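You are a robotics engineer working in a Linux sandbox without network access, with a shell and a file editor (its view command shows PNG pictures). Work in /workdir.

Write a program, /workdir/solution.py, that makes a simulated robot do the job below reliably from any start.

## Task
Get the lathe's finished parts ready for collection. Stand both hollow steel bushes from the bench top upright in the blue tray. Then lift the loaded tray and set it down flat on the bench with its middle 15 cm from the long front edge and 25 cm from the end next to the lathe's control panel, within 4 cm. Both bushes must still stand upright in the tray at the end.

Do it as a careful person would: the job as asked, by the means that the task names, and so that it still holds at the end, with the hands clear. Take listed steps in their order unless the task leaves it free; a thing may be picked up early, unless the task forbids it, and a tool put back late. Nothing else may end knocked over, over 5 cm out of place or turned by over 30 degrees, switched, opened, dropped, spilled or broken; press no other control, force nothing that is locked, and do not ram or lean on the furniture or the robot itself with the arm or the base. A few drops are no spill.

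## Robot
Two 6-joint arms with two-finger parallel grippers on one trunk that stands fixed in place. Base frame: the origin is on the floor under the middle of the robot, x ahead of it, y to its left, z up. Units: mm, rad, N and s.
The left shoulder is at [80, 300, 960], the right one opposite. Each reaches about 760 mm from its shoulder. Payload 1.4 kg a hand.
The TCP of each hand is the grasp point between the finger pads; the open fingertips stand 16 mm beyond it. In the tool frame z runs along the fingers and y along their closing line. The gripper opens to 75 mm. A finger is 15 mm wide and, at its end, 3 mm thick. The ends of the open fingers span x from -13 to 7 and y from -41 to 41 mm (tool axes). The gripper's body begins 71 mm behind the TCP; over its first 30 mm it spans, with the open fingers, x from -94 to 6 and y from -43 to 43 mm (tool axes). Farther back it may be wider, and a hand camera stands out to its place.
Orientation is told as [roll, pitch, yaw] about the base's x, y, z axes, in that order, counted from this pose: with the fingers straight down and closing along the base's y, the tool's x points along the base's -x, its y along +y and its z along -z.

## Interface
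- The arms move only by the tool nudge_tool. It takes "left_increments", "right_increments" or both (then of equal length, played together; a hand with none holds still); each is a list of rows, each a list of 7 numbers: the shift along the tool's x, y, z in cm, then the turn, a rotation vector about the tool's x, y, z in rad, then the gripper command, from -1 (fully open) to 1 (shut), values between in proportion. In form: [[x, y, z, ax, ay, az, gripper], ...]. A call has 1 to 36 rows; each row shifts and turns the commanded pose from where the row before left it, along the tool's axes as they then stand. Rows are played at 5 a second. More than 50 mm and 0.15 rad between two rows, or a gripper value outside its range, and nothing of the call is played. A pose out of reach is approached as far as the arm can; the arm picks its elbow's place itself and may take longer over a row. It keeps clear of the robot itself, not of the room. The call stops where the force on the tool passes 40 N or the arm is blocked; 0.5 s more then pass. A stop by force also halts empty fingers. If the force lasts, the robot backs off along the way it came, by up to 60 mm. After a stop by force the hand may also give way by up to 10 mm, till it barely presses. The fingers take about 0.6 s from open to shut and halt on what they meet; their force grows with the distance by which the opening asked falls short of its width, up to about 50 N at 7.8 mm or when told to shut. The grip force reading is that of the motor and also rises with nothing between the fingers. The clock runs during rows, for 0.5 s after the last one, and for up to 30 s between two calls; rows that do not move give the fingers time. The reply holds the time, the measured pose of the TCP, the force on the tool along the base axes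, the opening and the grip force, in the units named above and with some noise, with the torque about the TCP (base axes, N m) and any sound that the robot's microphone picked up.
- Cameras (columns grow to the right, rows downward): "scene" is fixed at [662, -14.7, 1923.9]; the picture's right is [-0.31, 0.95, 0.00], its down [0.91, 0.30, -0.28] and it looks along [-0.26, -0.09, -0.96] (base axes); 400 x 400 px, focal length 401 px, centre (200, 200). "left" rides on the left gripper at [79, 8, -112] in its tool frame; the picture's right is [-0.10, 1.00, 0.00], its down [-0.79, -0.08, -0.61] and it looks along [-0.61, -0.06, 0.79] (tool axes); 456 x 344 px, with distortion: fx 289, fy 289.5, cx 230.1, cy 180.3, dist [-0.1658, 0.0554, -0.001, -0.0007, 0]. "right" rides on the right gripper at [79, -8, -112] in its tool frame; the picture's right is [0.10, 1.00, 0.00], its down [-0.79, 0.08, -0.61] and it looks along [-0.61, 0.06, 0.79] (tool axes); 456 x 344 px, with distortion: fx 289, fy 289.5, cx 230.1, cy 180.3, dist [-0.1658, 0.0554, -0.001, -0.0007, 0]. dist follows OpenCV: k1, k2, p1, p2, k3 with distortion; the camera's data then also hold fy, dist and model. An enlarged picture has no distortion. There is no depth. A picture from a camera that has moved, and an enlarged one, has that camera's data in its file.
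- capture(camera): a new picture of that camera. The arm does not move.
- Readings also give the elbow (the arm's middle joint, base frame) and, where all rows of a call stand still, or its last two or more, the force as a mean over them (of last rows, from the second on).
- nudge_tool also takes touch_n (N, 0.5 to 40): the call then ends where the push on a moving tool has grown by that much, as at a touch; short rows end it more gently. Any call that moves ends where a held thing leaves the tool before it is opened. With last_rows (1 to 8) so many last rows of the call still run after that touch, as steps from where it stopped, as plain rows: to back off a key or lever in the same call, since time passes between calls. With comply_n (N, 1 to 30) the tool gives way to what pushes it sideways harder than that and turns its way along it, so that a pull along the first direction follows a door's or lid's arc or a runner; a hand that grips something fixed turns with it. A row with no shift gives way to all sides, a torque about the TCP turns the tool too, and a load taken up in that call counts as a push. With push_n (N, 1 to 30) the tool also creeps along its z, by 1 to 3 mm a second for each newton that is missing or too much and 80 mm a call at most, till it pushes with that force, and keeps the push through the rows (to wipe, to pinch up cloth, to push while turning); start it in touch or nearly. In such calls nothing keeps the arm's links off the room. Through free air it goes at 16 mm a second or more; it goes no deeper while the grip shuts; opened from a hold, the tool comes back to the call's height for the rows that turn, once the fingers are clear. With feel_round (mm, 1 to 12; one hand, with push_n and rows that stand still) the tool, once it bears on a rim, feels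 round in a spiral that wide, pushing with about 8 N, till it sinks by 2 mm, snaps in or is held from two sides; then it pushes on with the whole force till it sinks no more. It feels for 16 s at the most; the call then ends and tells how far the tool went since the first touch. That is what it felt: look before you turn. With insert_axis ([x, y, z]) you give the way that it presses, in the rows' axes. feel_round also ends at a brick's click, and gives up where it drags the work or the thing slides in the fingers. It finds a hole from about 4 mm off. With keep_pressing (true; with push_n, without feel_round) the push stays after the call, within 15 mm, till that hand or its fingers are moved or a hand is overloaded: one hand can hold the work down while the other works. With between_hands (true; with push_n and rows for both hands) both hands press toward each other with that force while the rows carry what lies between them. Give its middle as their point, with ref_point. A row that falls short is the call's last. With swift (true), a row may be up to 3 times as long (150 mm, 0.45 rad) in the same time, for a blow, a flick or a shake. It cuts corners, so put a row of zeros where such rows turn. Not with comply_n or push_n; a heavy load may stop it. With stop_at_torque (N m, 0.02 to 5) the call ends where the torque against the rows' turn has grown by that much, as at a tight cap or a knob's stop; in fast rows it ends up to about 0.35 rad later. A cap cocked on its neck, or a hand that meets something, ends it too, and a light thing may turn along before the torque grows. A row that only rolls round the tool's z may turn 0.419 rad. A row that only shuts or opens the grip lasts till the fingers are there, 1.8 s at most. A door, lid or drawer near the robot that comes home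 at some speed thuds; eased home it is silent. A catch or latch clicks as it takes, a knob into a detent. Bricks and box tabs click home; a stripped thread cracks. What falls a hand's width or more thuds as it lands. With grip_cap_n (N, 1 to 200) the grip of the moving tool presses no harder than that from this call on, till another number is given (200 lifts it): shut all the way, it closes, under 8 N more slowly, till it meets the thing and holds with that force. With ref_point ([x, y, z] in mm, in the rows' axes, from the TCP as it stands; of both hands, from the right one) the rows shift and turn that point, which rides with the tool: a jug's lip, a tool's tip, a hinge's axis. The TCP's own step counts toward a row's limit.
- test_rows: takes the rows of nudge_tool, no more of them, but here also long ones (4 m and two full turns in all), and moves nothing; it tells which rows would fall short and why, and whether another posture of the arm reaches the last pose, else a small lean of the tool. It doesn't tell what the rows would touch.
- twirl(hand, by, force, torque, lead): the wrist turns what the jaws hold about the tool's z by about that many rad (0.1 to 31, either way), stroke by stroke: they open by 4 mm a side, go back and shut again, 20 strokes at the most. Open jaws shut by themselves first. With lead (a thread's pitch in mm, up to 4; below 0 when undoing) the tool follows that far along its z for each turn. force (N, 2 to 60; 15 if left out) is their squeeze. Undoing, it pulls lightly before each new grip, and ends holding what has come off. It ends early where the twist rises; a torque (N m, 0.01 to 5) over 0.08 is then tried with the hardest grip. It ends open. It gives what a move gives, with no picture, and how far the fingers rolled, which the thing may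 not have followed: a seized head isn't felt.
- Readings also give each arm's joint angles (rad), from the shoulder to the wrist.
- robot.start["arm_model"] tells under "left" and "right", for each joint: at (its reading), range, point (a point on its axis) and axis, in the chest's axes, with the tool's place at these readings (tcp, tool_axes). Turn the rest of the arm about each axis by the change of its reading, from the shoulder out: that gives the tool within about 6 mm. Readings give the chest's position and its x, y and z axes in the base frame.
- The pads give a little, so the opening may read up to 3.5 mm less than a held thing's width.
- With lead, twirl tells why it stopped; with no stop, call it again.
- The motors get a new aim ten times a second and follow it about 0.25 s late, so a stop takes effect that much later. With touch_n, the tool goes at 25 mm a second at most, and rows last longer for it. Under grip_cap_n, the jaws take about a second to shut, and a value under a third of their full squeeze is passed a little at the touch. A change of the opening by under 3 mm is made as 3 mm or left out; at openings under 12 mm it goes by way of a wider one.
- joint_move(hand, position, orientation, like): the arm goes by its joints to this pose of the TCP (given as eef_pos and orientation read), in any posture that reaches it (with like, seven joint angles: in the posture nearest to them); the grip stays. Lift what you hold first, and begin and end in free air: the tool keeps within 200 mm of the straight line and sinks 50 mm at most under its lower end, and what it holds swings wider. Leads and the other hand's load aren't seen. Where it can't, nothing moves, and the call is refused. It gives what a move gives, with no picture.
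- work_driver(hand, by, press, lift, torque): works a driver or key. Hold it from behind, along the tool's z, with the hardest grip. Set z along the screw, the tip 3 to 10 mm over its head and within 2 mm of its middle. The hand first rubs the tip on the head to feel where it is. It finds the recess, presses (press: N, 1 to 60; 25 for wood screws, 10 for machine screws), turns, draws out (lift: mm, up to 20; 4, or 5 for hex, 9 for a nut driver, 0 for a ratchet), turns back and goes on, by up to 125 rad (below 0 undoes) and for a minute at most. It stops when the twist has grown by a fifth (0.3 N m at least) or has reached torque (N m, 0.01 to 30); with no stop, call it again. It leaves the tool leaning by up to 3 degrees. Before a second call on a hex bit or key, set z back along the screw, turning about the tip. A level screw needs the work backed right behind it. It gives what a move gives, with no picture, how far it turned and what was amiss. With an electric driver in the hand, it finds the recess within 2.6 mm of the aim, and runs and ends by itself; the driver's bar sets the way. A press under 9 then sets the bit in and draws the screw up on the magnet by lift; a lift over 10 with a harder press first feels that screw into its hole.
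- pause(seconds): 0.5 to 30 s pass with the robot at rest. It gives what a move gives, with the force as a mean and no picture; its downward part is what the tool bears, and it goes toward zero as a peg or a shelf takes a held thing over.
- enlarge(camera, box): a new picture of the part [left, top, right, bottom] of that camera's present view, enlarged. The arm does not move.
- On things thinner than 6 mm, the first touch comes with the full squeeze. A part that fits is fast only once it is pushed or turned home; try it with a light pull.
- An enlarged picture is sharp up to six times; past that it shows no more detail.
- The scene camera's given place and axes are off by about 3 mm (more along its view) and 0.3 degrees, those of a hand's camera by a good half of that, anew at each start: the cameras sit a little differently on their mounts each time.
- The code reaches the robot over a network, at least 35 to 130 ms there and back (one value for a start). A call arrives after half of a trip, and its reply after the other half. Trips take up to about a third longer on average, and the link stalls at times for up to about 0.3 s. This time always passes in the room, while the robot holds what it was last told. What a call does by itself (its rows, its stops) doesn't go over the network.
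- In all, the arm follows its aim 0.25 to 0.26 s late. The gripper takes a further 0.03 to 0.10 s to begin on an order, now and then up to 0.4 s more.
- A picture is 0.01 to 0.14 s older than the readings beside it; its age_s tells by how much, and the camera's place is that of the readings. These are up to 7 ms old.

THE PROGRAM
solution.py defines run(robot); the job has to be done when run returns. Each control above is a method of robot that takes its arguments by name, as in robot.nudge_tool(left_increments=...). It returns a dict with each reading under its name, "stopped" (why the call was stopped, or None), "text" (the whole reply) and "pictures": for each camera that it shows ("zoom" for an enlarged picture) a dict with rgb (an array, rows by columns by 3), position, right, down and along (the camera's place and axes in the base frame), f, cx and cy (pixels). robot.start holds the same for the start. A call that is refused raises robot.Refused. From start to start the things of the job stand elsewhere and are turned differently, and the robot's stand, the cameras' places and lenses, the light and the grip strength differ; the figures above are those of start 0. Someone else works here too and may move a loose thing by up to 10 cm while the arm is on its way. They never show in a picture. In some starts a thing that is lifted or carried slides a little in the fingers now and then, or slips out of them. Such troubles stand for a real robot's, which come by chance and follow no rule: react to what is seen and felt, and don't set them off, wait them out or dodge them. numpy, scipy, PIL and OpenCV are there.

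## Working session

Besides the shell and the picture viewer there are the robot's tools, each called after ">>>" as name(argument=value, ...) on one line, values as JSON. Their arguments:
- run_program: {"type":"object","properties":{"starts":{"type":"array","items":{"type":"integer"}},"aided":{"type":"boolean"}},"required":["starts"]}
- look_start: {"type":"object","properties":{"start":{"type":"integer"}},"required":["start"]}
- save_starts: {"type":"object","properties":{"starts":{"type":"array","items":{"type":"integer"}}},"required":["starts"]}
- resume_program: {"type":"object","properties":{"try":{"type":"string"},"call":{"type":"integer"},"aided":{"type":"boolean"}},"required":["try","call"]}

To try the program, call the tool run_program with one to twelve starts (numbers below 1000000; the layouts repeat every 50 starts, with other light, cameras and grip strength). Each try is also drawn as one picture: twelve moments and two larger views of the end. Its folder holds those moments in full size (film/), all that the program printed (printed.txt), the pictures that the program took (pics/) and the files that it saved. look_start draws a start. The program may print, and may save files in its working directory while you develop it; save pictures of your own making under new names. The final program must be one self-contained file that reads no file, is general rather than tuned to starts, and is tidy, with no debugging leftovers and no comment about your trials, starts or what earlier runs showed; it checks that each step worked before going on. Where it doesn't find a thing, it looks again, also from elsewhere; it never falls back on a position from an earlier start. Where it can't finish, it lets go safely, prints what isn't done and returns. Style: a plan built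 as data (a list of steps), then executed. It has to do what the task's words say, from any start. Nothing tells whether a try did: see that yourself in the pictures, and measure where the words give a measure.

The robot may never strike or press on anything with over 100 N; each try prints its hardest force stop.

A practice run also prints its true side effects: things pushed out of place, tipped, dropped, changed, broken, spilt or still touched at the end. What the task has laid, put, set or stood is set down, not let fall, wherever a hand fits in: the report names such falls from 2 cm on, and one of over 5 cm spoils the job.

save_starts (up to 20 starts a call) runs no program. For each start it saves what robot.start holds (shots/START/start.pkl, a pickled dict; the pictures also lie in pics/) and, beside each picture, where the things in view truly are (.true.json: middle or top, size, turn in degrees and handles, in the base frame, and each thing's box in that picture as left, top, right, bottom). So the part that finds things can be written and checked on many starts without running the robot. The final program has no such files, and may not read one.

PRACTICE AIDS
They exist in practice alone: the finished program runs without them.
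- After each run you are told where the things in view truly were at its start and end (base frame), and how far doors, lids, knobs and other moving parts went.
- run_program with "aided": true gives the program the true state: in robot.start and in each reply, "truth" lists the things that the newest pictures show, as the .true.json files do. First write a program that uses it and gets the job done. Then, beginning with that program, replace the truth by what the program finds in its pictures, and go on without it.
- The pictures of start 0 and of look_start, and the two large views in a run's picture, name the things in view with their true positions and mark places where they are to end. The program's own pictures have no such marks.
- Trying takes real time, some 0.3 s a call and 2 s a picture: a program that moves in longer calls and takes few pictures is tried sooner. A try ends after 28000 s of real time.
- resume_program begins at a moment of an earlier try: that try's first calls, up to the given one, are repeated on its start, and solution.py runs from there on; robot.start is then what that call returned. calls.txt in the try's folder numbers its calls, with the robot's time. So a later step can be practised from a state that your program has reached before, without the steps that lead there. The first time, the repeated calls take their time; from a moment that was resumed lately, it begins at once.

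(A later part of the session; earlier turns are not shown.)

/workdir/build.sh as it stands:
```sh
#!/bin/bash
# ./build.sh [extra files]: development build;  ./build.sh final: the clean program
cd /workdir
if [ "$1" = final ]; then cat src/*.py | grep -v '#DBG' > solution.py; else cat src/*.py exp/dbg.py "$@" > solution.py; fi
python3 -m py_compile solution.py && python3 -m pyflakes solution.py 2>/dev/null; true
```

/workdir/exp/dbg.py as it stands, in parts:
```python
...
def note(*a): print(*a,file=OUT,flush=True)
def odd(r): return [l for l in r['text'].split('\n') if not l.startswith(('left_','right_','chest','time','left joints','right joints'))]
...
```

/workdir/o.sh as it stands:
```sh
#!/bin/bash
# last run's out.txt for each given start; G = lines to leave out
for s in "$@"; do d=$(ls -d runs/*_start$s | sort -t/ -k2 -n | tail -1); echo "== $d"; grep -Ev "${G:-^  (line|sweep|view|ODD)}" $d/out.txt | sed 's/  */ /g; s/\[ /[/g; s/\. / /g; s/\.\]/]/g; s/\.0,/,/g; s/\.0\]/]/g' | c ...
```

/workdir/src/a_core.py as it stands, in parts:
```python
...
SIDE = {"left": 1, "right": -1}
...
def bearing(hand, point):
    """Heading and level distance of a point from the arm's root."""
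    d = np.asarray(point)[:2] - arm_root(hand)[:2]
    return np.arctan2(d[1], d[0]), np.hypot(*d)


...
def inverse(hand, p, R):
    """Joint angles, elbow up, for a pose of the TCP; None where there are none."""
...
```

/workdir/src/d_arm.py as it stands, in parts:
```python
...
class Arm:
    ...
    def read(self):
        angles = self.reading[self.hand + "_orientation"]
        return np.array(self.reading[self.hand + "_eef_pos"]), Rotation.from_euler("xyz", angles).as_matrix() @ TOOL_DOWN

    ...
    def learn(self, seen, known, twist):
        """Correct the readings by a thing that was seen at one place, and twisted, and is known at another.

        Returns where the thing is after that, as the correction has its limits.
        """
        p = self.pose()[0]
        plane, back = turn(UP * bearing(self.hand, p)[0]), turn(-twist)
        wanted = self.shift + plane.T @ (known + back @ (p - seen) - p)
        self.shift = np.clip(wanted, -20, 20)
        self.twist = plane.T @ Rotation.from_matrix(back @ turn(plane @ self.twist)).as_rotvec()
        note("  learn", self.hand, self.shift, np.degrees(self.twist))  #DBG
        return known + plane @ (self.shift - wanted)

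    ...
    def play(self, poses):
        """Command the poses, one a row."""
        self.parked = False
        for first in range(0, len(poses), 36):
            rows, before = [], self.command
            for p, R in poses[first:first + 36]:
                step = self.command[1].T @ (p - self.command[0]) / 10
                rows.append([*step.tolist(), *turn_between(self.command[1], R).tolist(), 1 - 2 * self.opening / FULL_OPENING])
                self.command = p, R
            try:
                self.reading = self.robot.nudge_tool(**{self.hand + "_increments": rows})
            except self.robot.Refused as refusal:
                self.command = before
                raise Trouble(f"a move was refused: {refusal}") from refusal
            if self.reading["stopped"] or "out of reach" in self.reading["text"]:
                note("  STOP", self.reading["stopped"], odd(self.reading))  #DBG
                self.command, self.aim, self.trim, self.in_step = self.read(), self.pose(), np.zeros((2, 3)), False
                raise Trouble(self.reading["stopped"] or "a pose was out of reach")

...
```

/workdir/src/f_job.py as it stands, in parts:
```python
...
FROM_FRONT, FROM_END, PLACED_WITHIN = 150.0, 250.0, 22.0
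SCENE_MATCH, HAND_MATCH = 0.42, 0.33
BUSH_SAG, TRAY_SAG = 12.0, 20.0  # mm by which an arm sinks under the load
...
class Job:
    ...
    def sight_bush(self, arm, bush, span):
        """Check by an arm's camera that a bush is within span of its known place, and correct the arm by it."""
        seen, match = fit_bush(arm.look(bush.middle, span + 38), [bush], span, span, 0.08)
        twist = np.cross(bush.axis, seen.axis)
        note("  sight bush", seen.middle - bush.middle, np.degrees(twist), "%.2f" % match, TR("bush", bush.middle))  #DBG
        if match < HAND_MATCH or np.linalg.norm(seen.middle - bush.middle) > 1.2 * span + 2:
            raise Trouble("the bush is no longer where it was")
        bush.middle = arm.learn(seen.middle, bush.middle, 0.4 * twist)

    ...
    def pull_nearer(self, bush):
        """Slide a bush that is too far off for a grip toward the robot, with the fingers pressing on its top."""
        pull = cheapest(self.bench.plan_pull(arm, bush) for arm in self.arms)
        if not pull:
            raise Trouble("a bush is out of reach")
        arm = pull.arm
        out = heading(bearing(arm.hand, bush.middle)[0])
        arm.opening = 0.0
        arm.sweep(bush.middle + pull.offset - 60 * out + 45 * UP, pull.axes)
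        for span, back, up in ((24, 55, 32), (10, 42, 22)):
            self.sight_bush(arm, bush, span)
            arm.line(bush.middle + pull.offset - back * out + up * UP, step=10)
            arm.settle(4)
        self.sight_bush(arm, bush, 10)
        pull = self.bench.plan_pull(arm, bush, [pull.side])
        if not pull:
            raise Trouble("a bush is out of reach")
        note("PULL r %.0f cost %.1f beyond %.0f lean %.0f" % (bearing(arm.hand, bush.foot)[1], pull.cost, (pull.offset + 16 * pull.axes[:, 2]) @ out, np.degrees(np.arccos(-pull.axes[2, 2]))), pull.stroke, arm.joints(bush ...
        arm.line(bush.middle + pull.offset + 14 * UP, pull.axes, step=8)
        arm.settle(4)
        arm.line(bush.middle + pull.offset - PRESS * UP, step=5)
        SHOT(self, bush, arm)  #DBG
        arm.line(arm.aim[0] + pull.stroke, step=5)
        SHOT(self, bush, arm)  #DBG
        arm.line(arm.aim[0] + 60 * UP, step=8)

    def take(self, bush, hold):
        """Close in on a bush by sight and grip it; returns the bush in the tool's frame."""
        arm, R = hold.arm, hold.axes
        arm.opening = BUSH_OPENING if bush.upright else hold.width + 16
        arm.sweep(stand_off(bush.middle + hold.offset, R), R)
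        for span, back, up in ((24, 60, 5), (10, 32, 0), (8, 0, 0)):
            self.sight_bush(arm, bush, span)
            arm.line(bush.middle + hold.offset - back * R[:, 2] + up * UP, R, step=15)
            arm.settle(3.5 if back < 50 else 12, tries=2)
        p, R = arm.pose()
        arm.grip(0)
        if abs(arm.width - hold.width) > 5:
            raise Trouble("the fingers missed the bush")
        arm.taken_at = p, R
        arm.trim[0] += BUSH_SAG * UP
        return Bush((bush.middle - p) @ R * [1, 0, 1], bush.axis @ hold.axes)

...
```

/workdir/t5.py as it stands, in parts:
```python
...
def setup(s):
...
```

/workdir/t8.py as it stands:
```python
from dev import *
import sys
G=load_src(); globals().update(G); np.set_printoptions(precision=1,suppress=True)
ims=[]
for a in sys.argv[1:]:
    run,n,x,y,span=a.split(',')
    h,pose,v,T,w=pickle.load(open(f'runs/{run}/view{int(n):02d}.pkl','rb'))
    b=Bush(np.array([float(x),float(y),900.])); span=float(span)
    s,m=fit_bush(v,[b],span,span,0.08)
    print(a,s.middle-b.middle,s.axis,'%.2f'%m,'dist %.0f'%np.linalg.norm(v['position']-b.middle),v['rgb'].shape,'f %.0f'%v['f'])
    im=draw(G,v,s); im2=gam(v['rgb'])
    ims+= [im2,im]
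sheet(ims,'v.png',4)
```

View /workdir/v.png

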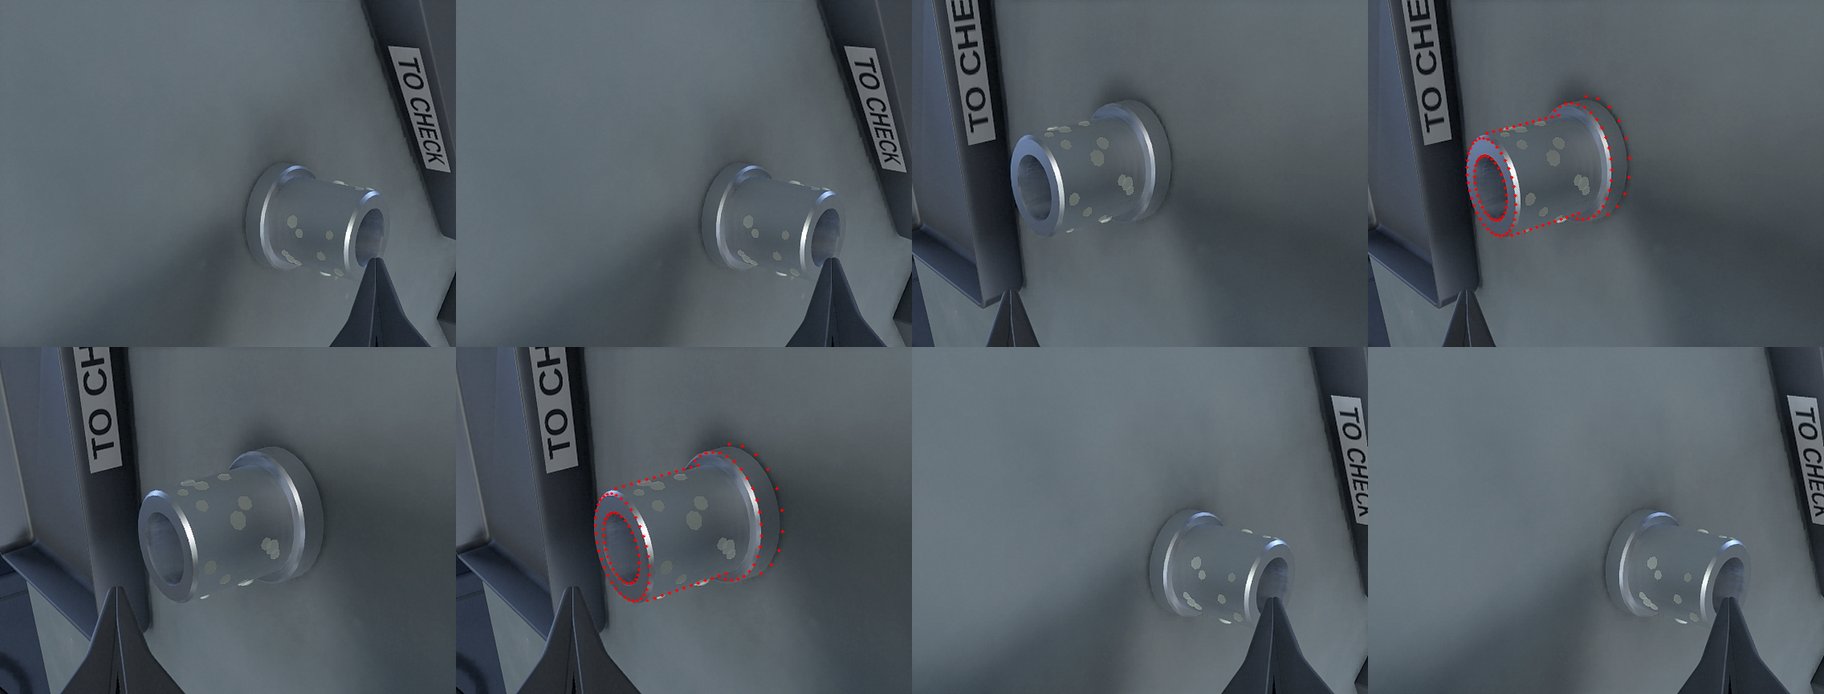

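```bash
cd /workdir && python3 t8.py 020_start203,2,469,-129,10 020_start203,9,688,159,24 020_start203,10,688,159,10 020_start203,11,688,159,8;  G='^  (line|sweep|ODD|tray|learn)|^STEP' ./o.sh 213 | head -100 | tr '\n' '|' | sed 's/| view/ v/g' | tr '|' '\n'
```

```text
020_start203,2,469,-129,10 [8.7 1.1 4.5] [-0. -0.  1.] 0.12 dist 197 (347, 456, 3) f 666
020_start203,9,688,159,24 [  4.9  26.5 -31.6] [0. 0. 1.] 0.00 dist 313 (347, 456, 3) f 558
020_start203,10,688,159,10 [  2.7  11.4 -12.8] [0. 0. 1.] 0.00 dist 304 (347, 456, 3) f 670
020_start203,11,688,159,8 [ 2.8  9.7 -9.5] [0. 0. 1.] 0.00 dist 301 (347, 456, 3) f 593
== runs/020_start213
 bush [556.4 -323.5 900 ] 0.75 
 bush [750 -12.4 900 ] 0.64 
 front 180.0 [378.3 -71.8 880 ] 651.736988220311
 end [630.7 394.5 880 ] 373.30742696831015
 goal [529 144.9 880 ]
 bush [556.4 -323.5 900 ] 0.75 
 bush [750 -12.2 900 ] 0.64 
PLAN [('right', array([556.4, -323.5, 900 ]), 'cost 2.1 lean 32')] 
 carry 43.7 right [0 83.5 22.3] v 1
 sight bush [-2.5 -5.4 13.3] [-0.3 -2 0 ] 0.50  v 2
 sight bush [-2.9 -1.6 1.3] [-0.6 -0.6 0 ] 0.44  v 3
 sight bush [-0.1 0 0.1] [1.1 -0.6 0 ] 0.38 
PULL r 757 cost 31.1 beyond 21 lean 72 [-26 54.1 -0 ] [0.4 1.3 0.6 -0 1.8 1.6]
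 bush [556.4 -323.5 900 ] 0.75 
 bush [747 -8.1 900 ] 0.66 
PLAN [('right', array([556.4, -323.5, 900 ]), 'cost 2.1 lean 32')] 
 carry 43.8 right [0 83.5 22.3] v 4
 sight bush [-3.6 -3.4 14.4] [0.3 -1.1 0 ] 0.52  v 5
 sight bush [-2.3 -3.7 0 ] [-0.9 -1.1 0 ] 0.43  v 6
 sight bush [0.1 -0 0.6] [0.6 -0.3 0 ] 0.36 
PULL r 753 cost 28.7 beyond 21 lean 72 [-26.2 54 -0 ] [0.4 1.2 0.7 -0.1 1.8 1.6]
 bush [556.4 -323.5 900 ] 0.75 
 bush [747.5 -8.4 900 ] 0.64 
PLAN [('right', array([556.4, -323.5, 900 ]), 'cost 2.2 lean 38')] 
 carry 44.0 right [0 83.5 22.3] v 7
 sight bush [-0.2 0.2 2 ] [-0.9 0.9 0 ] 0.62  v 8
 sight bush [-0.2 -0.5 0.8] [-0.6 -0.3 0 ] 0.57  v 9
 sight bush [0.1 0.1 -0.4] [-0.3 0 0 ] 0.54 
PULL r 747 cost 33.5 beyond 21 lean 68 [-36.1 -47.9 -0 ] [0.4 1.3 0.6 0.1 1.8 1.7]
 bush [556.4 -323.5 900 ] 0.75 
 bush [740.4 -15.5 900 ] 0.67 
PLAN [('right', array([556.4, -323.5, 900 ]), 'cost 2.2 lean 38')] 
 carry 44.0 right [0 83.5 22.3] v 10
 sight bush [1.4 -2.5 2.1] [-1.7 0.9 0 ] 0.49  v 11
 sight bush [0.9 -0.8 -0.5] [-1.7 0.6 0 ] 0.50  v 12
 sight bush [0 -0.9 -0 ] [-0.9 -0.3 0 ] 0.48 
PULL r 737 cost 27.9 beyond 21 lean 68 [-36.4 -47.7 -0 ] [0.4 1.2 0.7 0.1 1.5 -1.6]
 bush [556.4 -323.5 900 ] 0.76 
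 bush [732.9 -21.8 900 ] 0.65 
PLAN [('right', array([556.4, -323.5, 900 ]), 'cost 2.2 lean 38')] 
 carry 44.0 right [0 83.5 22.3] v 13
 sight bush [2 -2.1 2.2] [-2 0.9 0 ] 0.54  v 14
 sight bush [3.2 2 -3 ] [-0.3 -0.6 0 ] 0.52  v 15
 sight bush [-3.3 -6.4 3.9] [-0.9 0.9 0 ] 0.51 
PULL r 728 cost 24.2 beyond 24 lean 66 [-27.7 -53.2 -0 ] [0.4 1.2 0.7 0.1 1.4 -1.7]
 bush [556.4 -323.5 900 ] 0.76 
 bush [720.1 -40 900 ] 0.66 
PLAN [('right', array([556.4, -323.5, 900 ]), 'cost 2.2 lean 38')] 
 carry 44.0 right [0 83.5 22.3] v 16
 sight bush [0.5 0.8 1.7] [-0.6 1.4 0 ] 0.54  v 17
 sight bush [-0.2 -0.3 -0.2] [-0.6 0.6 0 ] 0.50  v 18
 sight bush [-0.9 -0.4 0.6] [-0.6 -0.3 0 ] 0.45 
PULL r 709 cost 21.5 beyond 24 lean 62 [-14.3 -26.4 -0 ] [0.4 1.1 0.8 0.1 1.8 1.7]
 bush [556.4 -323.5 900 ] 0.76 
 bush [710.6 -52 900 ] 0.66 
PLAN [('right', array([556.4, -323.5, 900 ]), 'cost 2.2 lean 38')] 
 carry 44.0 right [0 83.5 22.3] v 19
 sight bush [0.3 1.7 1.3] [-0.9 0.3 0 ] 0.54  v 20
 sight bush [0.1 1.5 -0.7] [0 0.3 0 ] 0.50  v 21
 sight bush [-1.2 0.4 0.9] [-0.6 -0.3 0 ] 0.43 
PULL r 696 cost 29.9 beyond 24 lean 60 [-14.6 -26.2 -0 ] [0.4 1 1 0.1 1.8 1.7]
 bush [556.4 -323.5 900 ] 0.76 
 bush [700.2 -60.6 900 ] 0.69 
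PLAN [('right', array([556.4, -323.5, 900 ]), 'cost 2.2 lean 38')] 
 carry 44.0 right [0 83.5 22.3] v 22
 sight bush [-0.1 -1.2 15.3] [0.3 -2.9 0 ] 0.50  v 23
 sight bush [0 -4.2 -1.6] [-1.1 -1.7 0 ] 0.46  v 24
 sight bush [-1.2 3.5 1.5] [0.6 -1.4 0 ] 0.45 
PULL r 735 cost 85.2 beyond 24 lean 68 [-10.6 28.1 -0 ] [0.6 1.2 0.8 -0 1.5 -1.6]
 bush [556.4 -323.5 900 ] 0.76 
 bush [692.8 -46.8 900 ] 0.68 
PLAN [('right', array([556.4, -323.5, 900 ]), 'cost 2.2 lean 38')] 
 carry 44.0 right [0 83.5 22.3] v 25
 sight bush [0.7 -1.5 15.5] [0.3 -2.6 0 ] 0.53  v 26
 sight bush [-0.8 -0.6 0.2] [0.3 -2.3 0 ] 0.49  v 27
 sight bush [-0.1 0.5 -0.2] [-0.3 -1.4 0 ] 0.46 
PULL r 722 cost 188.2 beyond 24 lean 62 [-10.9 28 -0 ] [0.5 1.1 0.8 0.1 1.4 -1.7]
 bush [556.4 -323.4 900 ] 0.75 
 bush [687.9 -40.8 900 ] 0.62 
PLAN [('right', array([556.4, -323.4, 900 ]), 'cost 2.2 lean 38')] 
 carry 44.0 right [0 83.5 22.3] v 28
```

View /workdir/v.png

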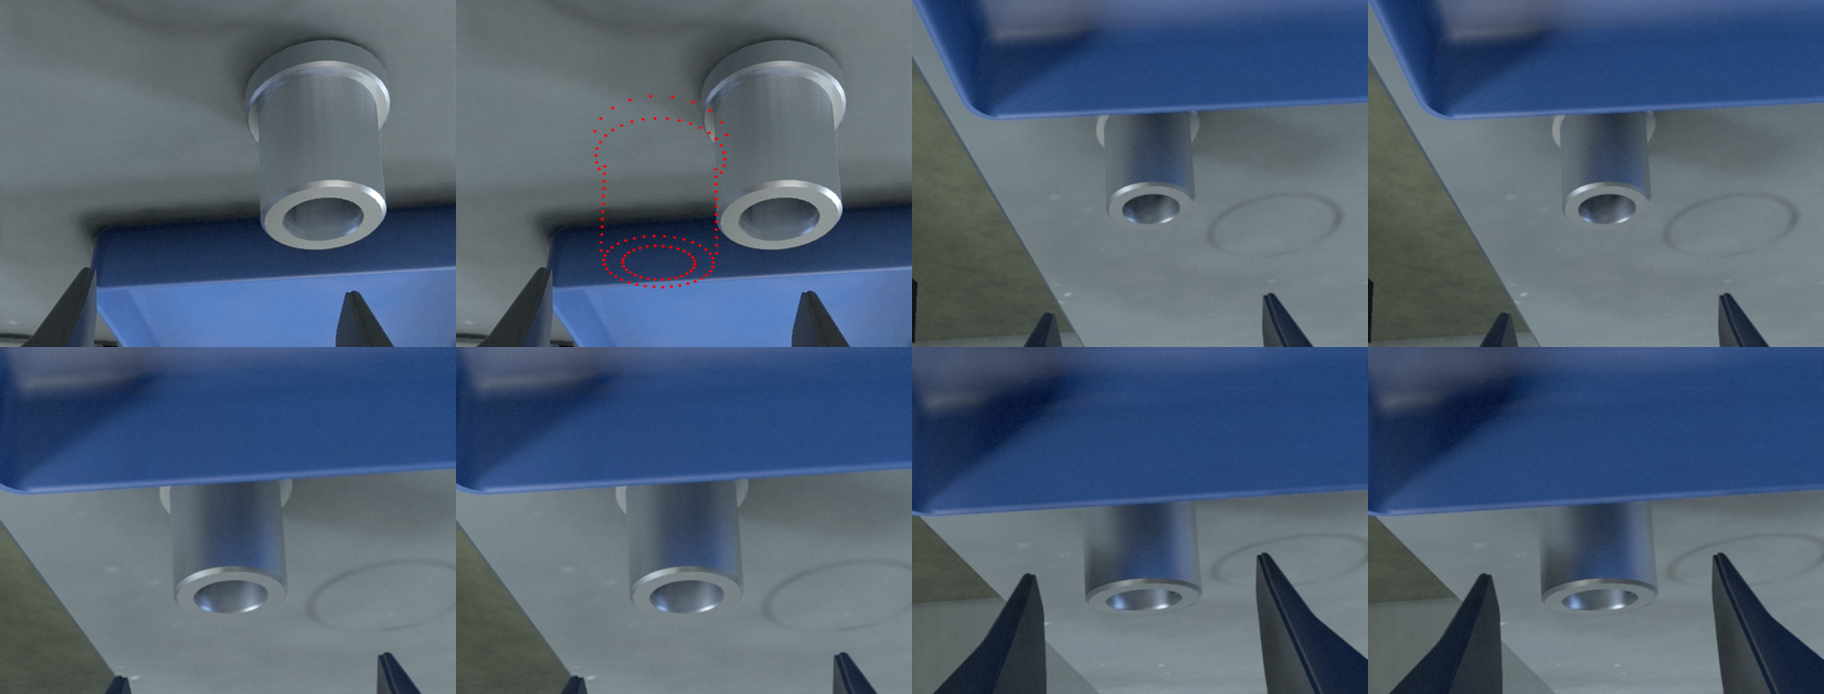

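```bash
cd /workdir && cat > pulls.py <<'E'
import re,sys,glob,numpy as np
for d in sys.argv[1:]:
    L=open(d+'/out.txt').read().split('\n'); out=[]
    num=lambda s:np.array([float(x) for x in re.findall(r'-?\d+\.?\d*',s)])
    B=[];pend=None
    for l in L:
        if l.startswith('  tray'): cur=[]
        m=re.match(r'  (bush|lying -?\d+) \[(.*?)\] (\d\.\d+)',l)
        if m and float(m[3])>0.42: cur.append(num(m[2]))
        if l.startswith('STEP'):
            if pend and cur:
                far0=max(pend[1],key=lambda b:b[0]); far1=min(cur,key=lambda b:np.linalg.norm(b-far0))
                out.append(pend[0]+'>%.0f'%np.linalg.norm(far1-far0))
            pend=None; B=list(cur)
        m=re.match(r'PULL r (\d+) cost (\S+) beyond (\S+) lean (\d+) \[(.*?)\]',l)
        if m: pend=('r%s b%s l%s s%.0f'%(m[1],m[3],m[4],np.linalg.norm(num(m[5]))),B)
    print(d[5:],' | '.join(out))
E
python3 pulls.py runs/020_start2{08,13,23,29,31,39,43}; G='^  (tray|view)' ./o.sh 231 | sed -n '8,32p'; python3 - <<'E'
from t5 import *
print(sorted((int(min(bearing(h,x.middle)[1] for h in SIDE)),s) for s in range(50) for x in setup(s)[1].bushes if min(bearing(h,x.middle)[1] for h in SIDE)>630))
E
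```

```text
020_start208 r770 b21 l80 s32>7 | r763 b21 l72 s60>9 | r755 b24 l72 s60>9 | r746 b24 l70 s60>19 | r727 b24 l66 s60>30 | r697 b24 l60 s60>35 | r662 b24 l58 s60>51
020_start213 r757 b21 l72 s60>5 | r753 b21 l72 s60>1 | r747 b21 l68 s60>10 | r737 b21 l68 s60>10 | r728 b24 l66 s60>22 | r709 b24 l62 s30>15 | r696 b24 l60 s30>13 | r735 b24 l68 s30>16 | r722 b24 l62 s30>8 | r714 b24 l62 s30>17 | r675 b24 l58 s60>30 | r680 b24 l58 s30>18 | r664 b24 l56 s30>18 | r649 b24 l56 s30>15 | r637 b24 l56 s30>21
020_start223 r749 b24 l70 s60>37 | r712 b24 l62 s60>26 | r686 b24 l58 s60>35
020_start229 r713 b24 l64 s60>24 | r689 b24 l60 s60>24 | r665 b24 l58 s60>28
020_start231 r775 b3 l82 s16>0 | r775 b3 l82 s16>0 | r775 b3 l82 s16>0 | r775 b3 l82 s16>0 | r775 b0 l82 s16>0 | r775 b3 l82 s16>0 | r775 b3 l82 s16>0 | r775 b3 l82 s16>0 | r775 b3 l82 s16>0 | r775 b6 l82 s16>0
020_start239 r784 b21 l80 s32>4 | r780 b21 l80 s32>5 | r775 b21 l78 s32>9 | r767 b21 l72 s60>34 | r733 b24 l64 s60>31 | r702 b24 l60 s60>30 | r674 b24 l58 s60>46
020_start243 r784 b6 l84 s16>1 | r783 b6 l82 s16>3 | r781 b9 l80 s16>3 | r777 b12 l80 s19>3 | r774 b15 l80 s23>4 | r770 b18 l80 s27>4 | r766 b21 l80 s32>6 | r760 b21 l78 s32>6 | r755 b24 l76 s36>10 | r745 b21 l72 s60>9 | r736 b24 l70 s60>16 | r720 b24 l66 s60>32 | r688 b24 l60 s60>34
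 front 180.0 [382.8 -87.6 880 ] 787.4935168493801
STEP find the tray's place on the bench
 end [635.1 495 880 ] 397.6535109489102
 goal [533.9 245.3 880 ]
 bush [413 -211.5 900 ] 0.85 
 bush [815.5 126.6 900 ] 0.74 
STEP stand the first bush in the tray
PLAN [('right', array([413 , -211.5, 900 ]), 'cost 2.1 lean 38')] | carry 35.4 left [0 83.5 23.4]
 sweep left [762 150 970.2] miss [0.3 -1.8 -2.2] q [0.2 1 1.2 -0.5 1.3 -1.6]
 sight bush [5.3 7.9 -28.1] [-0.6 4.9 0 ] 0.40 
 learn left [-6.8 -10 20 ] [0.6 -1.9 0 ]
 line left [766.8 148.8 951.1] miss [2 2.5 -3 ] [-0.3 0.1 -0.1] trim [0 0 0] [0 0 0] q3 1.13
 line left [766.8 148.8 951.1] miss [-0.3 -0.1 -1.6] [-0.3 0.1 -0.1] trim [2 2.5 -3 ] [0 0 0] q3 1.12
 sight bush [5.6 -0.6 -1.1] [-2 0 0] 0.36 
 learn left [-12.2 -11.4 20 ] [1.4 -1.7 -0 ]
 line left [779.5 145.9 939.7] miss [-1.1 1 -4.8] [-0.3 0.6 -0.1] trim [2 2.5 -3 ] [0 0 0] q3 0.93
 line left [779.5 145.9 939.7] miss [-1 -0.4 -2.7] [-0.3 0.6 -0.1] trim [0.9 3.6 -7.7] [0 0 0] q3 0.93
 sight bush [1.8 -0.9 1.7] [-1.7 0 0 ] 0.39 
 learn left [-14 -11.5 18.6] [2.1 -1.5 -0 ]
PULL r 775 cost 106.5 beyond 3 lean 82 [-15.6 3.6 -0 ] [0.2 1.5 0.4 -0.2 1.3 -1.6]
ODD ['stops so far: 1', 'stopped in row 13 (left hand): the arm was blocked; the commanded pose is now the measured one']
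 STOP stopped in row 13 (left hand): the arm was blocked; the commanded pose is now the measured one ['stops so far: 1', 'stopped in row 13 (left hand): the arm was block
TROUBLE stopped in row 13 (left hand): the arm was blocked; the commanded pose is now the measured one
 grip 38.0 38.1 0.1
 sweep left [823.2 149.9 990 ] miss [3.6 -1.2 -16.8] q [0.2 1.4 0.4 -0.1 1.3 -1.6]
[(633, 44), (634, 5), (634, 20), (636, 34), (641, 25), (641, 37), (642, 3), (642, 19), (645, 39), (646, 40), (654, 10), (654, 35), (669, 21), (680, 38), (682, 33), (697, 16), (712, 29), (714, 30), (715, 24), (718, 4), (729, 26), (731, 20), (731, 32), (731, 41), (734, 23), (749, 13), (768, 8), (771, 31), (776, 43), (778, 39)]
```

View /workdir/runs/020_start231/film.png

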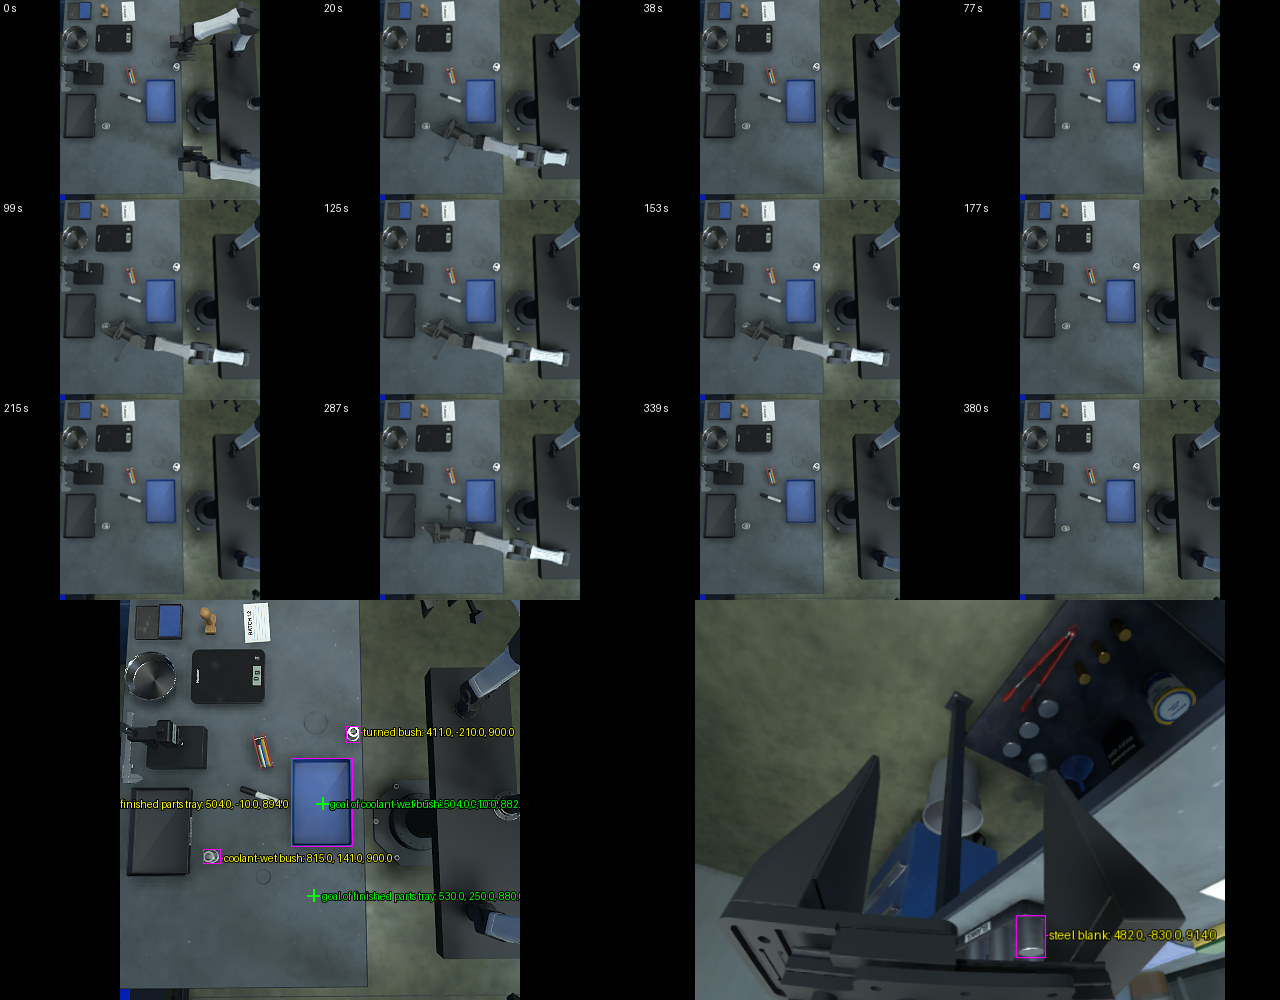

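```bash
cd /workdir && ls runs/020_start231 | head -30 | tr '\n' ' '; sed -n '1,30p' runs/020_start231/calls.txt | cut -c1-220; grep -E "PULL|STOP|sight bush|learn" runs/020_start231/out.txt | cut -c1-110 | sed -n '8,40p'
```

```text
calls.txt film film.png out.txt pics printed.txt solution.py view01.pkl view02.pkl view03.pkl view04.pkl view05.pkl view06.pkl view07.pkl view08.pkl view09.pkl view10.pkl view11.pkl view12.pkl view13.pkl view14.pkl view15.pkl view16.pkl view17.pkl view18.pkl view19.pkl view20.pkl view21.pkl view22.pkl view23.pkl 1 1.2 s nudge_tool
2 3.5 s nudge_tool
3 4.3 s joint_move
4 5.7 s nudge_tool
5 8.1 s nudge_tool
6 8.8 s joint_move
7 8.9 s capture
8 9.9 s enlarge
9 10.0 s enlarge
10 12.3 s capture
11 13.2 s enlarge
12 13.3 s enlarge
13 19.8 s nudge_tool
14 19.9 s enlarge
15 21.7 s nudge_tool
16 22.5 s nudge_tool
17 22.6 s enlarge
18 24.3 s nudge_tool
19 25.1 s nudge_tool
20 25.1 s enlarge
21 29.2 s nudge_tool
22 30.2 s nudge_tool
23 31.5 s nudge_tool
24 37.1 s nudge_tool
25 37.9 s joint_move
26 37.9 s capture
27 38.9 s enlarge
28 39.0 s enlarge
29 45.6 s nudge_tool
30 45.7 s enlarge
  STOP stopped in row 13 (left hand): the arm was blocked; the commanded pose is now the measured one ['stops 
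  sight bush [  8.8   5.1 -31.3] [-0.9  4.9  0. ] 0.40 
  sight bush [  6.5  -2.  -23.4] [ 1.7  0.  -0. ] 0.39 
  learn left [-7.1  1.5 20. ] [-0.7 -0.2  0. ]
  sight bush [ 5.3  0.2 -0.9] [-1.7  0.6  0. ] 0.39 
  learn left [-12.3  -0.7  20. ] [ 0.1 -0.2 -0. ]
  sight bush [1.4 0.9 2. ] [-1.4  2.9  0. ] 0.40 
  learn left [-14.1  -2.5  17.2] [ 0.9 -1.2 -0. ]
PULL r 775 cost 99.7 beyond 3 lean 82 [-15.6   3.6  -0. ] [ 0.2  1.5  0.4 -0.2  1.8  1.6]
  STOP stopped in row 13 (left hand): the arm was blocked; the commanded pose is now the measured one ['stops 
  STOP stopped in row 1 (left hand): the arm was blocked; the commanded pose is now the measured one ['stops s
  STOP stopped in row 24 (left hand): the arm was blocked; the commanded pose is now the measured one ['stops 
  sight bush [  5.5   8.3 -28. ] [-3.1  2.9  0. ] 0.36 
  learn left [ -5.1 -11.8  20. ] [ 1.5 -0.9  0. ]
  sight bush [ 6.4 -1.4 -1.4] [-2.   0.9  0. ] 0.41 
  learn left [-11.8 -12.6  20. ] [ 2.3 -1.  -0. ]
  sight bush [ 2.1 -1.3  1.4] [-2.   0.3  0. ] 0.41 
  learn left [-14.2 -12.5  18.8] [ 3.1 -1.  -0. ]
PULL r 775 cost 108.5 beyond 3 lean 82 [-15.6   3.6  -0. ] [ 0.2  1.5  0.4 -0.2  1.3 -1.6]
  STOP stopped in row 4 (left hand): the arm was blocked; the commanded pose is now the measured one ['stops s
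  STOP stopped in row 24 (left hand): the arm was blocked; the commanded pose is now the measured one ['stops 
  sight bush [  5.1   9.6 -27.9] [-0.6  5.1  0. ] 0.39 
  learn left [ -6.4 -11.5  20. ] [ 0.6 -2.   0. ]
  sight bush [ 5.5 -1.5 -1.6] [-2.9 -0.3  0. ] 0.38 
  learn left [-11.7 -12.4  20. ] [ 1.7 -1.6 -0. ]
  sight bush [ 1.9 -2.   1.1] [-1.7  0.3  0. ] 0.38 
  learn left [-14.  -11.4  19.1] [ 2.4 -1.6 -0. ]
PULL r 775 cost 107.3 beyond 3 lean 82 [-15.6   3.6  -0. ] [ 0.2  1.5  0.4 -0.2  1.3 -1.6]
  STOP stopped in row 13 (left hand): the arm was blocked; the commanded pose is now the measured one ['stops 
  STOP stopped in row 1 (left hand): the arm was blocked; the commanded pose is now the measured one ['stops s
  STOP stopped in row 25 (left hand): the arm was blocked; the commanded pose is now the measured one ['stops 
  sight bush [  5.2   9.5 -27.8] [-0.9  5.4  0. ] 0.38 
  learn left [ -6.7 -11.7  20. ] [ 0.8 -2.1  0. ]
```

```bash
cd /workdir && cat > firsts.py <<'E'
import re,sys,numpy as np
for d in sys.argv[1:]:
    L=open(d+'/out.txt').read().split('\n'); out=[]; seq=[]
    def flush(kind):
        if seq: out.append(kind+' '+' '.join(seq))
        seq.clear()
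    for l in L:
        if l.startswith('  learn'):
            m=re.findall(r'\[(.*?)\]',l); seq[:]=[l.split()[1][0],'[%s]'%' '.join('%.0f'%float(x) for x in m[0].split()),'(%s)'%' '.join('%.0f'%float(x) for x in m[1].split())]
        if l.startswith('PULL'): flush('P')
        if l.startswith('  grip 0'): flush('G')
        if l.startswith('  wanted'): flush('L')
    P=[o for o in out if o[0]=='P']
    print(d[14:],' | '.join(P[:1]+P[-1:]+[o for o in out if o[0]!='P'][:6]))
E
python3 firsts.py runs/020_*
```

```text
203 G l [-1 3 -7] (-0 3 0) | G l [-4 3 -5] (0 2 0) | L l [-5 0 -5] (-1 1 -0) | G l [0 1 -5] (-1 3 -0) | L l [-2 1 -6] (-1 1 0) | G l [-2 2 -2] (-0 1 1)
204 P l [9 19 -18] (-1 3 -0) | P l [9 19 -18] (-1 3 -0)
208 P l [2 0 -2] (2 -1 -0) | P l [3 -4 -1] (3 1 0) | G l [-0 -2 -2] (4 1 -0) | L l [0 -1 -3] (5 -1 -0) | G r [0 -3 -7] (1 2 -0) | L r [-0 -3 -6] (0 2 0) | G l [0 1 -1] (3 2 -4)
210 G r [-3 -4 8] (1 -2 -0) | L r [-8 -2 4] (1 -3 1) | G l [-2 -8 -8] (2 3 -0) | G l [-3 -6 -9] (2 3 -0) | L l [-3 -5 -5] (3 3 -1) | G l [-1 1 -8] (2 2 -1)
213 P l [3 9 -14] (-1 1 -0) | P l [0 8 -10] (-0 2 0) | G r [-0 -2 0] (0 -0 -0) | L r [-1 -2 -0] (-0 -1 -1)
223 P l [5 -2 -4] (1 0 0) | P l [5 2 -1] (-0 0 0) | G r [7 1 -1] (1 0 -0) | L r [5 -4 -5] (-0 2 -1) | G l [7 3 -2] (1 -0 0)
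229 P l [-1 -5 -1] (1 -1 0) | P l [-3 -4 1] (1 -1 0) | G r [2 0 3] (-0 0 -0) | L r [2 -0 3] (-0 1 1) | G l [-1 -6 3] (1 1 -0) | L l [3 -6 2] (2 0 -0) | G l [-3 -2 -3] (3 -0 -1)
231 P l [-14 -12 19] (2 -2 -0) | P l [-14 -3 17] (0 -0 0)
234 G r [-2 -1 10] (-0 -2 0) | L r [-6 6 4] (-1 -4 0) | G l [-4 -5 -12] (0 3 0) | L l [-6 1 -11] (1 2 3) | G l [-2 3 -10] (2 4 1)
235 P l [1 -2 0] (-0 0 0) | P l [5 -8 -3] (-1 0 0) | G r [5 -7 -3] (2 1 -0) | L r [6 -10 -2] (2 2 1) | G l [3 -6 1] (-1 1 -0) | L l [4 -3 -3] (0 0 1) | G l [3 -0 -0] (-1 -0 1)
239 P r [12 -1 -14] (2 2 -0) | P r [9 -3 -10] (1 2 0) | G r [6 2 -10] (2 2 0) | L r [8 -1 -10] (2 3 -1) | G l [1 5 -1] (0 1 0) | L l [-3 7 -3] (1 -0 -1) | G r [3 -1 -5] (1 1 -2)
243 P l [-4 2 15] (2 0 -0) | P l [-0 1 12] (1 -3 0) | G r [8 -2 -4] (3 1 -0) | G l [4 1 10] (0 -1 0) | L l [5 -4 6] (0 -2 -1) | G l [4 2 4] (1 -3 -0)
```

```bash
cd /workdir && cat > ed.py <<'E'
def sub(f,a,b):
    f='src/'+f if '/' not in f else f
    s=open(f).read(); assert s.count(a)==1,(f,a,s.count(a)); open(f,'w').write(s.replace(a,b))
E
python3 - <<'E'
from ed import sub
sub('d_arm.py',"np.clip(wanted, -20, 20)","np.clip(wanted, -30, 30)")
sub('d_arm.py','''note("  STOP", self.reading["stopped"], odd(self.reading))  #DBG''','''note("  STOP", self.reading["stopped"], len(rows), "pos", self.read()[0], "cmd", self.command[0], "F", self.reading[self.hand + "_contact_force"], "q", self.reading[self.hand + "_joint angles"], inverse(self.hand, *self.command))  #DBG''')
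sub('f_job.py',"SCENE_MATCH, HAND_MATCH = 0.42, 0.33","SCENE_MATCH, HAND_MATCH = 0.42, 0.3")
sub('f_job.py',"if match < HAND_MATCH or","if match < np.interp(span, (10, 30), (0.7, 1)) * HAND_MATCH or")
sub('f_job.py',"((24, 55, 32), (10, 42, 22))","((34, 55, 32), (10, 42, 22))")
sub('f_job.py',"((24, 60, 5), (10, 32, 0), (8, 0, 0))","((30, 60, 5), (10, 32, 0), (8, 0, 0))")
E
cat > exp/r3.py <<'E'
ROUNDS=4
np.set_printoptions(precision=2)
E
./build.sh exp/r3.py
```

```text
(no output)
```

>>> run_program(starts=[231], aided=true)

```text
start 231: the program ran to its end; ended at 67 s after 41 calls; force stops 0; side effects: none; picture: runs/021_start231/film.png
truly, at the start (base frame, mm): turned bush middle [411.0, -210.0, 900.0], turned 123.0 degrees; finished parts tray top [504.0, -10.0, 882.0], turned -90.0 degrees; coolant-wet bush middle [812.0, 129.0, 900.0], turned 95.0 degrees; finished parts tray middle [504.0, -10.0, 894.0], turned -90.0 degrees; inspection bench top [740.0, -310.0, 880.0], turned -90.0 degrees; hex key set middle [674.0, -160.0, 894.0], turned -75.0 degrees
truly, at the end (base frame, mm): turned bush middle [411.0, -210.0, 900.0], turned 123.0 degrees; finished parts tray top [504.0, -10.0, 882.0], turned -90.0 degrees; coolant-wet bush middle [812.0, 129.0, 900.0], turned 95.0 degrees; finished parts tray middle [504.0, -10.0, 894.0], turned -90.0 degrees; inspection bench top [740.0, -310.0, 880.0], turned -90.0 degrees; steel blank middle [482.0, -830.0, 914.0], turned -90.0 degrees
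truly, parts that move: comparator plunger slides from 0 (shut) to 7 (open) mm: -0 at the start, -0 to -0 on the way, -0 at the end; calliper sliding jaw slides from 0 (shut) to 150 (open) mm: -0 at the start, -0 to -0 on the way, -0 at the end
Trouble: stopped in row 14 (left hand): the arm was blocked; the commanded pose is now the measured one
Trouble: stopped in row 25 (left hand): the arm was blocked; the commanded pose is now the measured one
Trouble: stopped in row 14 (left hand): the arm was blocked; the commanded pose is now the measured one
Trouble: stopped in row 25 (left hand): the arm was blocked; the commanded pose is now the measured one
Not done: stand the first bush in the tray; stand the second bush in the tray; lift the loaded tray to its place
```

```bash
cd /workdir && G='^  (tray|view|bush|front|end|goal)|^ODD|^STEP|^PLAN' ./o.sh 231 | head -50; grep STOP runs/021_start231/out.txt | sed 's/  */ /g'
```

```text
== runs/021_start231
 sweep left [312.19 299.75 986.23] miss [0.09 0.25 3.23] q [0.01 -0.28 2.05 0.97 1.58 -0 ]
 sweep left [174.11 544.7 1020 ] miss [0.31 0.6 0.7 ] q [-1.13 -0.11 1.76 1.19 1.57 -0 ]
 sweep right [319.15 -298.27 987.39] miss [1.15 0.03 0.39] q [0 -0.29 2.06 0.93 1.56 -0.01]
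 sweep right [174.11 -544.7 1020 ] miss [0.71 -1.6 0.2 ] q [-1.13 -0.11 1.76 1.19 1.57 -0 ]
 sweep left [761.97 149.95 970.23] miss [0.57 0.25 -3.77] q [0.21 1 1.21 -0.5 1.32 -1.61]
 sight bush [8.59 3.94 -31.33] [-1.43 4.29 0 ] 0.38 T=[812, 129, 900] y95.0 t0 z[880, 920]
 learn left [-10.42 -7.33 29.59] [0.92 -1.56 0 ]
 line left [766.85 148.84 957.23] miss [1.43 2.6 -3.36] [-0.25 0.19 -0.19] trim [0 0 0] [0 0 0] q3 1.10
 line left [766.85 148.84 957.23] miss [0.11 -0.25 -2.16] [-0.16 0.4 -0.19] trim [1.43 2.6 -3.36] [0 0 0] q3 1.09
 sight bush [2.29 3.35 2.63] [-2.29 0 0 ] 0.40 T=[812, 129, 900] y95.0 t0 z[880, 920]
 learn left [-11.77 -11.97 27.26] [1.82 -1.37 -0.01]
 line left [779.52 145.93 947.23] miss [-0.61 0.69 -3.33] [-0.39 0.61 -0.17] trim [1.43 2.6 -3.36] [0 0 0] q3 0.94
 sight bush [2.56 -1.61 -0.06] [-1.43 0.57 0 ] 0.38 T=[812, 129, 900] y95.0 t0 z[880, 920]
 learn left [-14.7 -11.48 27.37] [2.42 -1.47 -0.02]
PULL r 775 cost 99.1 beyond 3 lean 82 [-15.59 3.58 -0 ] [0.19 1.56 0.35 -0.18 1.29 -1.57]
 STOP stopped in row 14 (left hand): the arm was blocked; the commanded pose is now the measured one 14 pos [817.8 151.1 857 ] cmd [824.47 152.62 908.49] F [5.8, -0.8, -5
TROUBLE stopped in row 14 (left hand): the arm was blocked; the commanded pose is now the measured one
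 STOP stopped in row 1 (left hand): the arm was blocked; the commanded pose is now the measured one 1 pos [825.6 149.4 925 ] cmd [817.8 151.1 857 ] F [0.7, 0.1, 2.5] q [0
 sweep left [825.92 150.15 986.81] miss [0.32 0.15 38.01] q [0.19 1.48 0.28 -0.14 1.3 -1.57]
 STOP stopped in row 25 (left hand): the arm was blocked; the commanded pose is now the measured one 25 pos [179.6 537.7 1024.5] cmd [174.11 544.7 1020 ] F [-2.2, -2.4, -
TROUBLE stopped in row 25 (left hand): the arm was blocked; the commanded pose is now the measured one
 grip 58.1 57.9 0.1
 sweep left [174.11 544.7 1020 ] miss [-0.49 -1.9 -1.9 ] q [-1.13 -0.11 1.76 1.19 1.57 -0 ]
 sweep left [761.97 149.95 970.23] miss [1.27 -0.75 -2.17] q [0.21 1 1.21 -0.5 1.32 -1.61]
 sight bush [7.78 6.16 -30.92] [-0.86 1.72 0 ] 0.37 T=[812, 129, 900] y95.0 t0 z[880, 920]
 learn left [-7.41 -8.51 30 ] [0.48 -0.6 0 ]
 line left [766.85 148.84 956.96] miss [1.72 2.38 -4.44] [0.01 -0.14 -0.08] trim [0 0 0] [0 0 0] q3 1.13
 line left [766.85 148.84 956.96] miss [0.59 0.01 2.96] [-0.02 -0.45 -0.07] trim [1.72 2.38 -4.44] [0 0 0] q3 1.12
 sight bush [4.62 1.45 1.67] [-2.58 1.43 0 ] 0.42 T=[812, 129, 900] y95.0 t0 z[880, 920]
 learn left [-11.94 -11.92 28.16] [1.61 -0.94 -0 ]
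 line left [779.52 145.93 946.96] miss [-0.85 1.1 -2.59] [-0.25 0.59 0.05] trim [1.72 2.38 -4.44] [0 0 0] q3 0.94
 sight bush [1.99 -1.39 1.31] [-2.29 0.57 0 ] 0.40 T=[812, 129, 900] y95.0 t0 z[880, 920]
 learn left [-14.21 -11.78 27 ] [2.55 -0.98 -0.01]
PULL r 775 cost 96.5 beyond 3 lean 82 [-15.59 3.58 -0 ] [0.19 1.54 0.4 -0.22 1.29 -1.56]
 STOP stopped in row 14 (left hand): the arm was blocked; the commanded pose is now the measured one 14 pos [818 150.1 858 ] cmd [824.33 152.8 907.52] F [6.9, -2.4, -4.4]
TROUBLE stopped in row 14 (left hand): the arm was blocked; the commanded pose is now the measured one
 STOP stopped in row 1 (left hand): the arm was blocked; the commanded pose is now the measured one 1 pos [820.7 148.9 878.3] cmd [818 150.1 858 ] F [3.1, -0.9, -0.3] q [
 sweep left [824.36 148.19 992.13] miss [-0.54 0.29 27.73] q [0.19 1.45 0.3 -0.11 1.3 -1.57]
 STOP stopped in row 25 (left hand): the arm was blocked; the commanded pose is now the measured one 25 pos [173.5 537.5 1008.6] cmd [174.11 544.7 1020 ] F [-2.7, -3.6, -
TROUBLE stopped in row 25 (left hand): the arm was blocked; the commanded pose is now the measured one
 grip 58.1 57.9 0.1
FINAL tray [507.33 -12.14 880 ] goal [533.94 245.32 880 ] [(array([413 , -211.5, 900 ]), np.True_), (array([815.5 , 126.62, 899.74]), np.True_)] t 66.6 8.8
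FINAL true miss [-26 -260] goal error [3.94 -4.68]
 STOP stopped in row 14 (left hand): the arm was blocked; the commanded pose is now the measured one 14 pos [817.8 151.1 857. ] cmd [824.47 152.62 908.49] F [5.8, -0.8, -5.2] q [0.19, 1.614, 0.0, 0.309, -0.094, 1.297, -1.573] [ 0.19 1.56 0.31 -0.14 1.29 -1.57]
 STOP stopped in row 1 (left hand): the arm was blocked; the commanded pose is now the measured one 1 pos [825.6 149.4 925. ] cmd [817.8 151.1 857. ] F [0.7, 0.1, 2.5] q [0.19, 1.557, 0.0, 0.283, -0.145, 1.297, -1.573] [ 0.19 1.63 0.29 -0.08 1.3 -1.57]
 STOP stopped in row 25 (left hand): the arm was blocked; the commanded pose is now the measured one 25 pos [ 179.6 537.7 1024.5] cmd [ 174.11 544.7 1020. ] F [-2.2, -2.4, -4.0] q [-1.058, -0.063, 0.0, 1.696, 1.269, 1.656, 0.042] [-1.13 -0.11 1.76 1.19 1.57 -0. ]
 STOP stopped in row 14 (left hand): the arm was blocked; the commanded pose is now the measured one 14 pos [818. 150.1 858. ] cmd [824.33 152.8 907.52] F [6.9, -2.4, -4.4] q [0.192, 1.609, 0.0, 0.326, -0.119, 1.297, -1.574] [ 0.18 1.55 0.35 -0.17 1.29 -1.57]
 STOP stopped in row 1 (left hand): the arm was blocked; the commanded pose is now the measured one 1 pos [820.7 148.9 878.3] cmd [818. 150.1 858. ] F [3.1, -0.9, -0.3] q [0.192, 1.597, 0.0, 0.304, -0.117, 1.297, -1.574] [ 0.19 1.62 0.31 -0.11 1.3 -1.57]
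 STOP stopped in row 25 (left hand): the arm was blocked; the commanded pose is now the measured one 25 pos [ 173.5 537.5 1008.6] cmd [ 174.11 544.7 1020. ] F [-2.7, -3.6, -4.4] q [-1.119, -0.091, 0.0, 1.785, 1.197, 1.58, 0.002] [-1.13 -0.11 1.76 1.19 1.57 -0. ]
```

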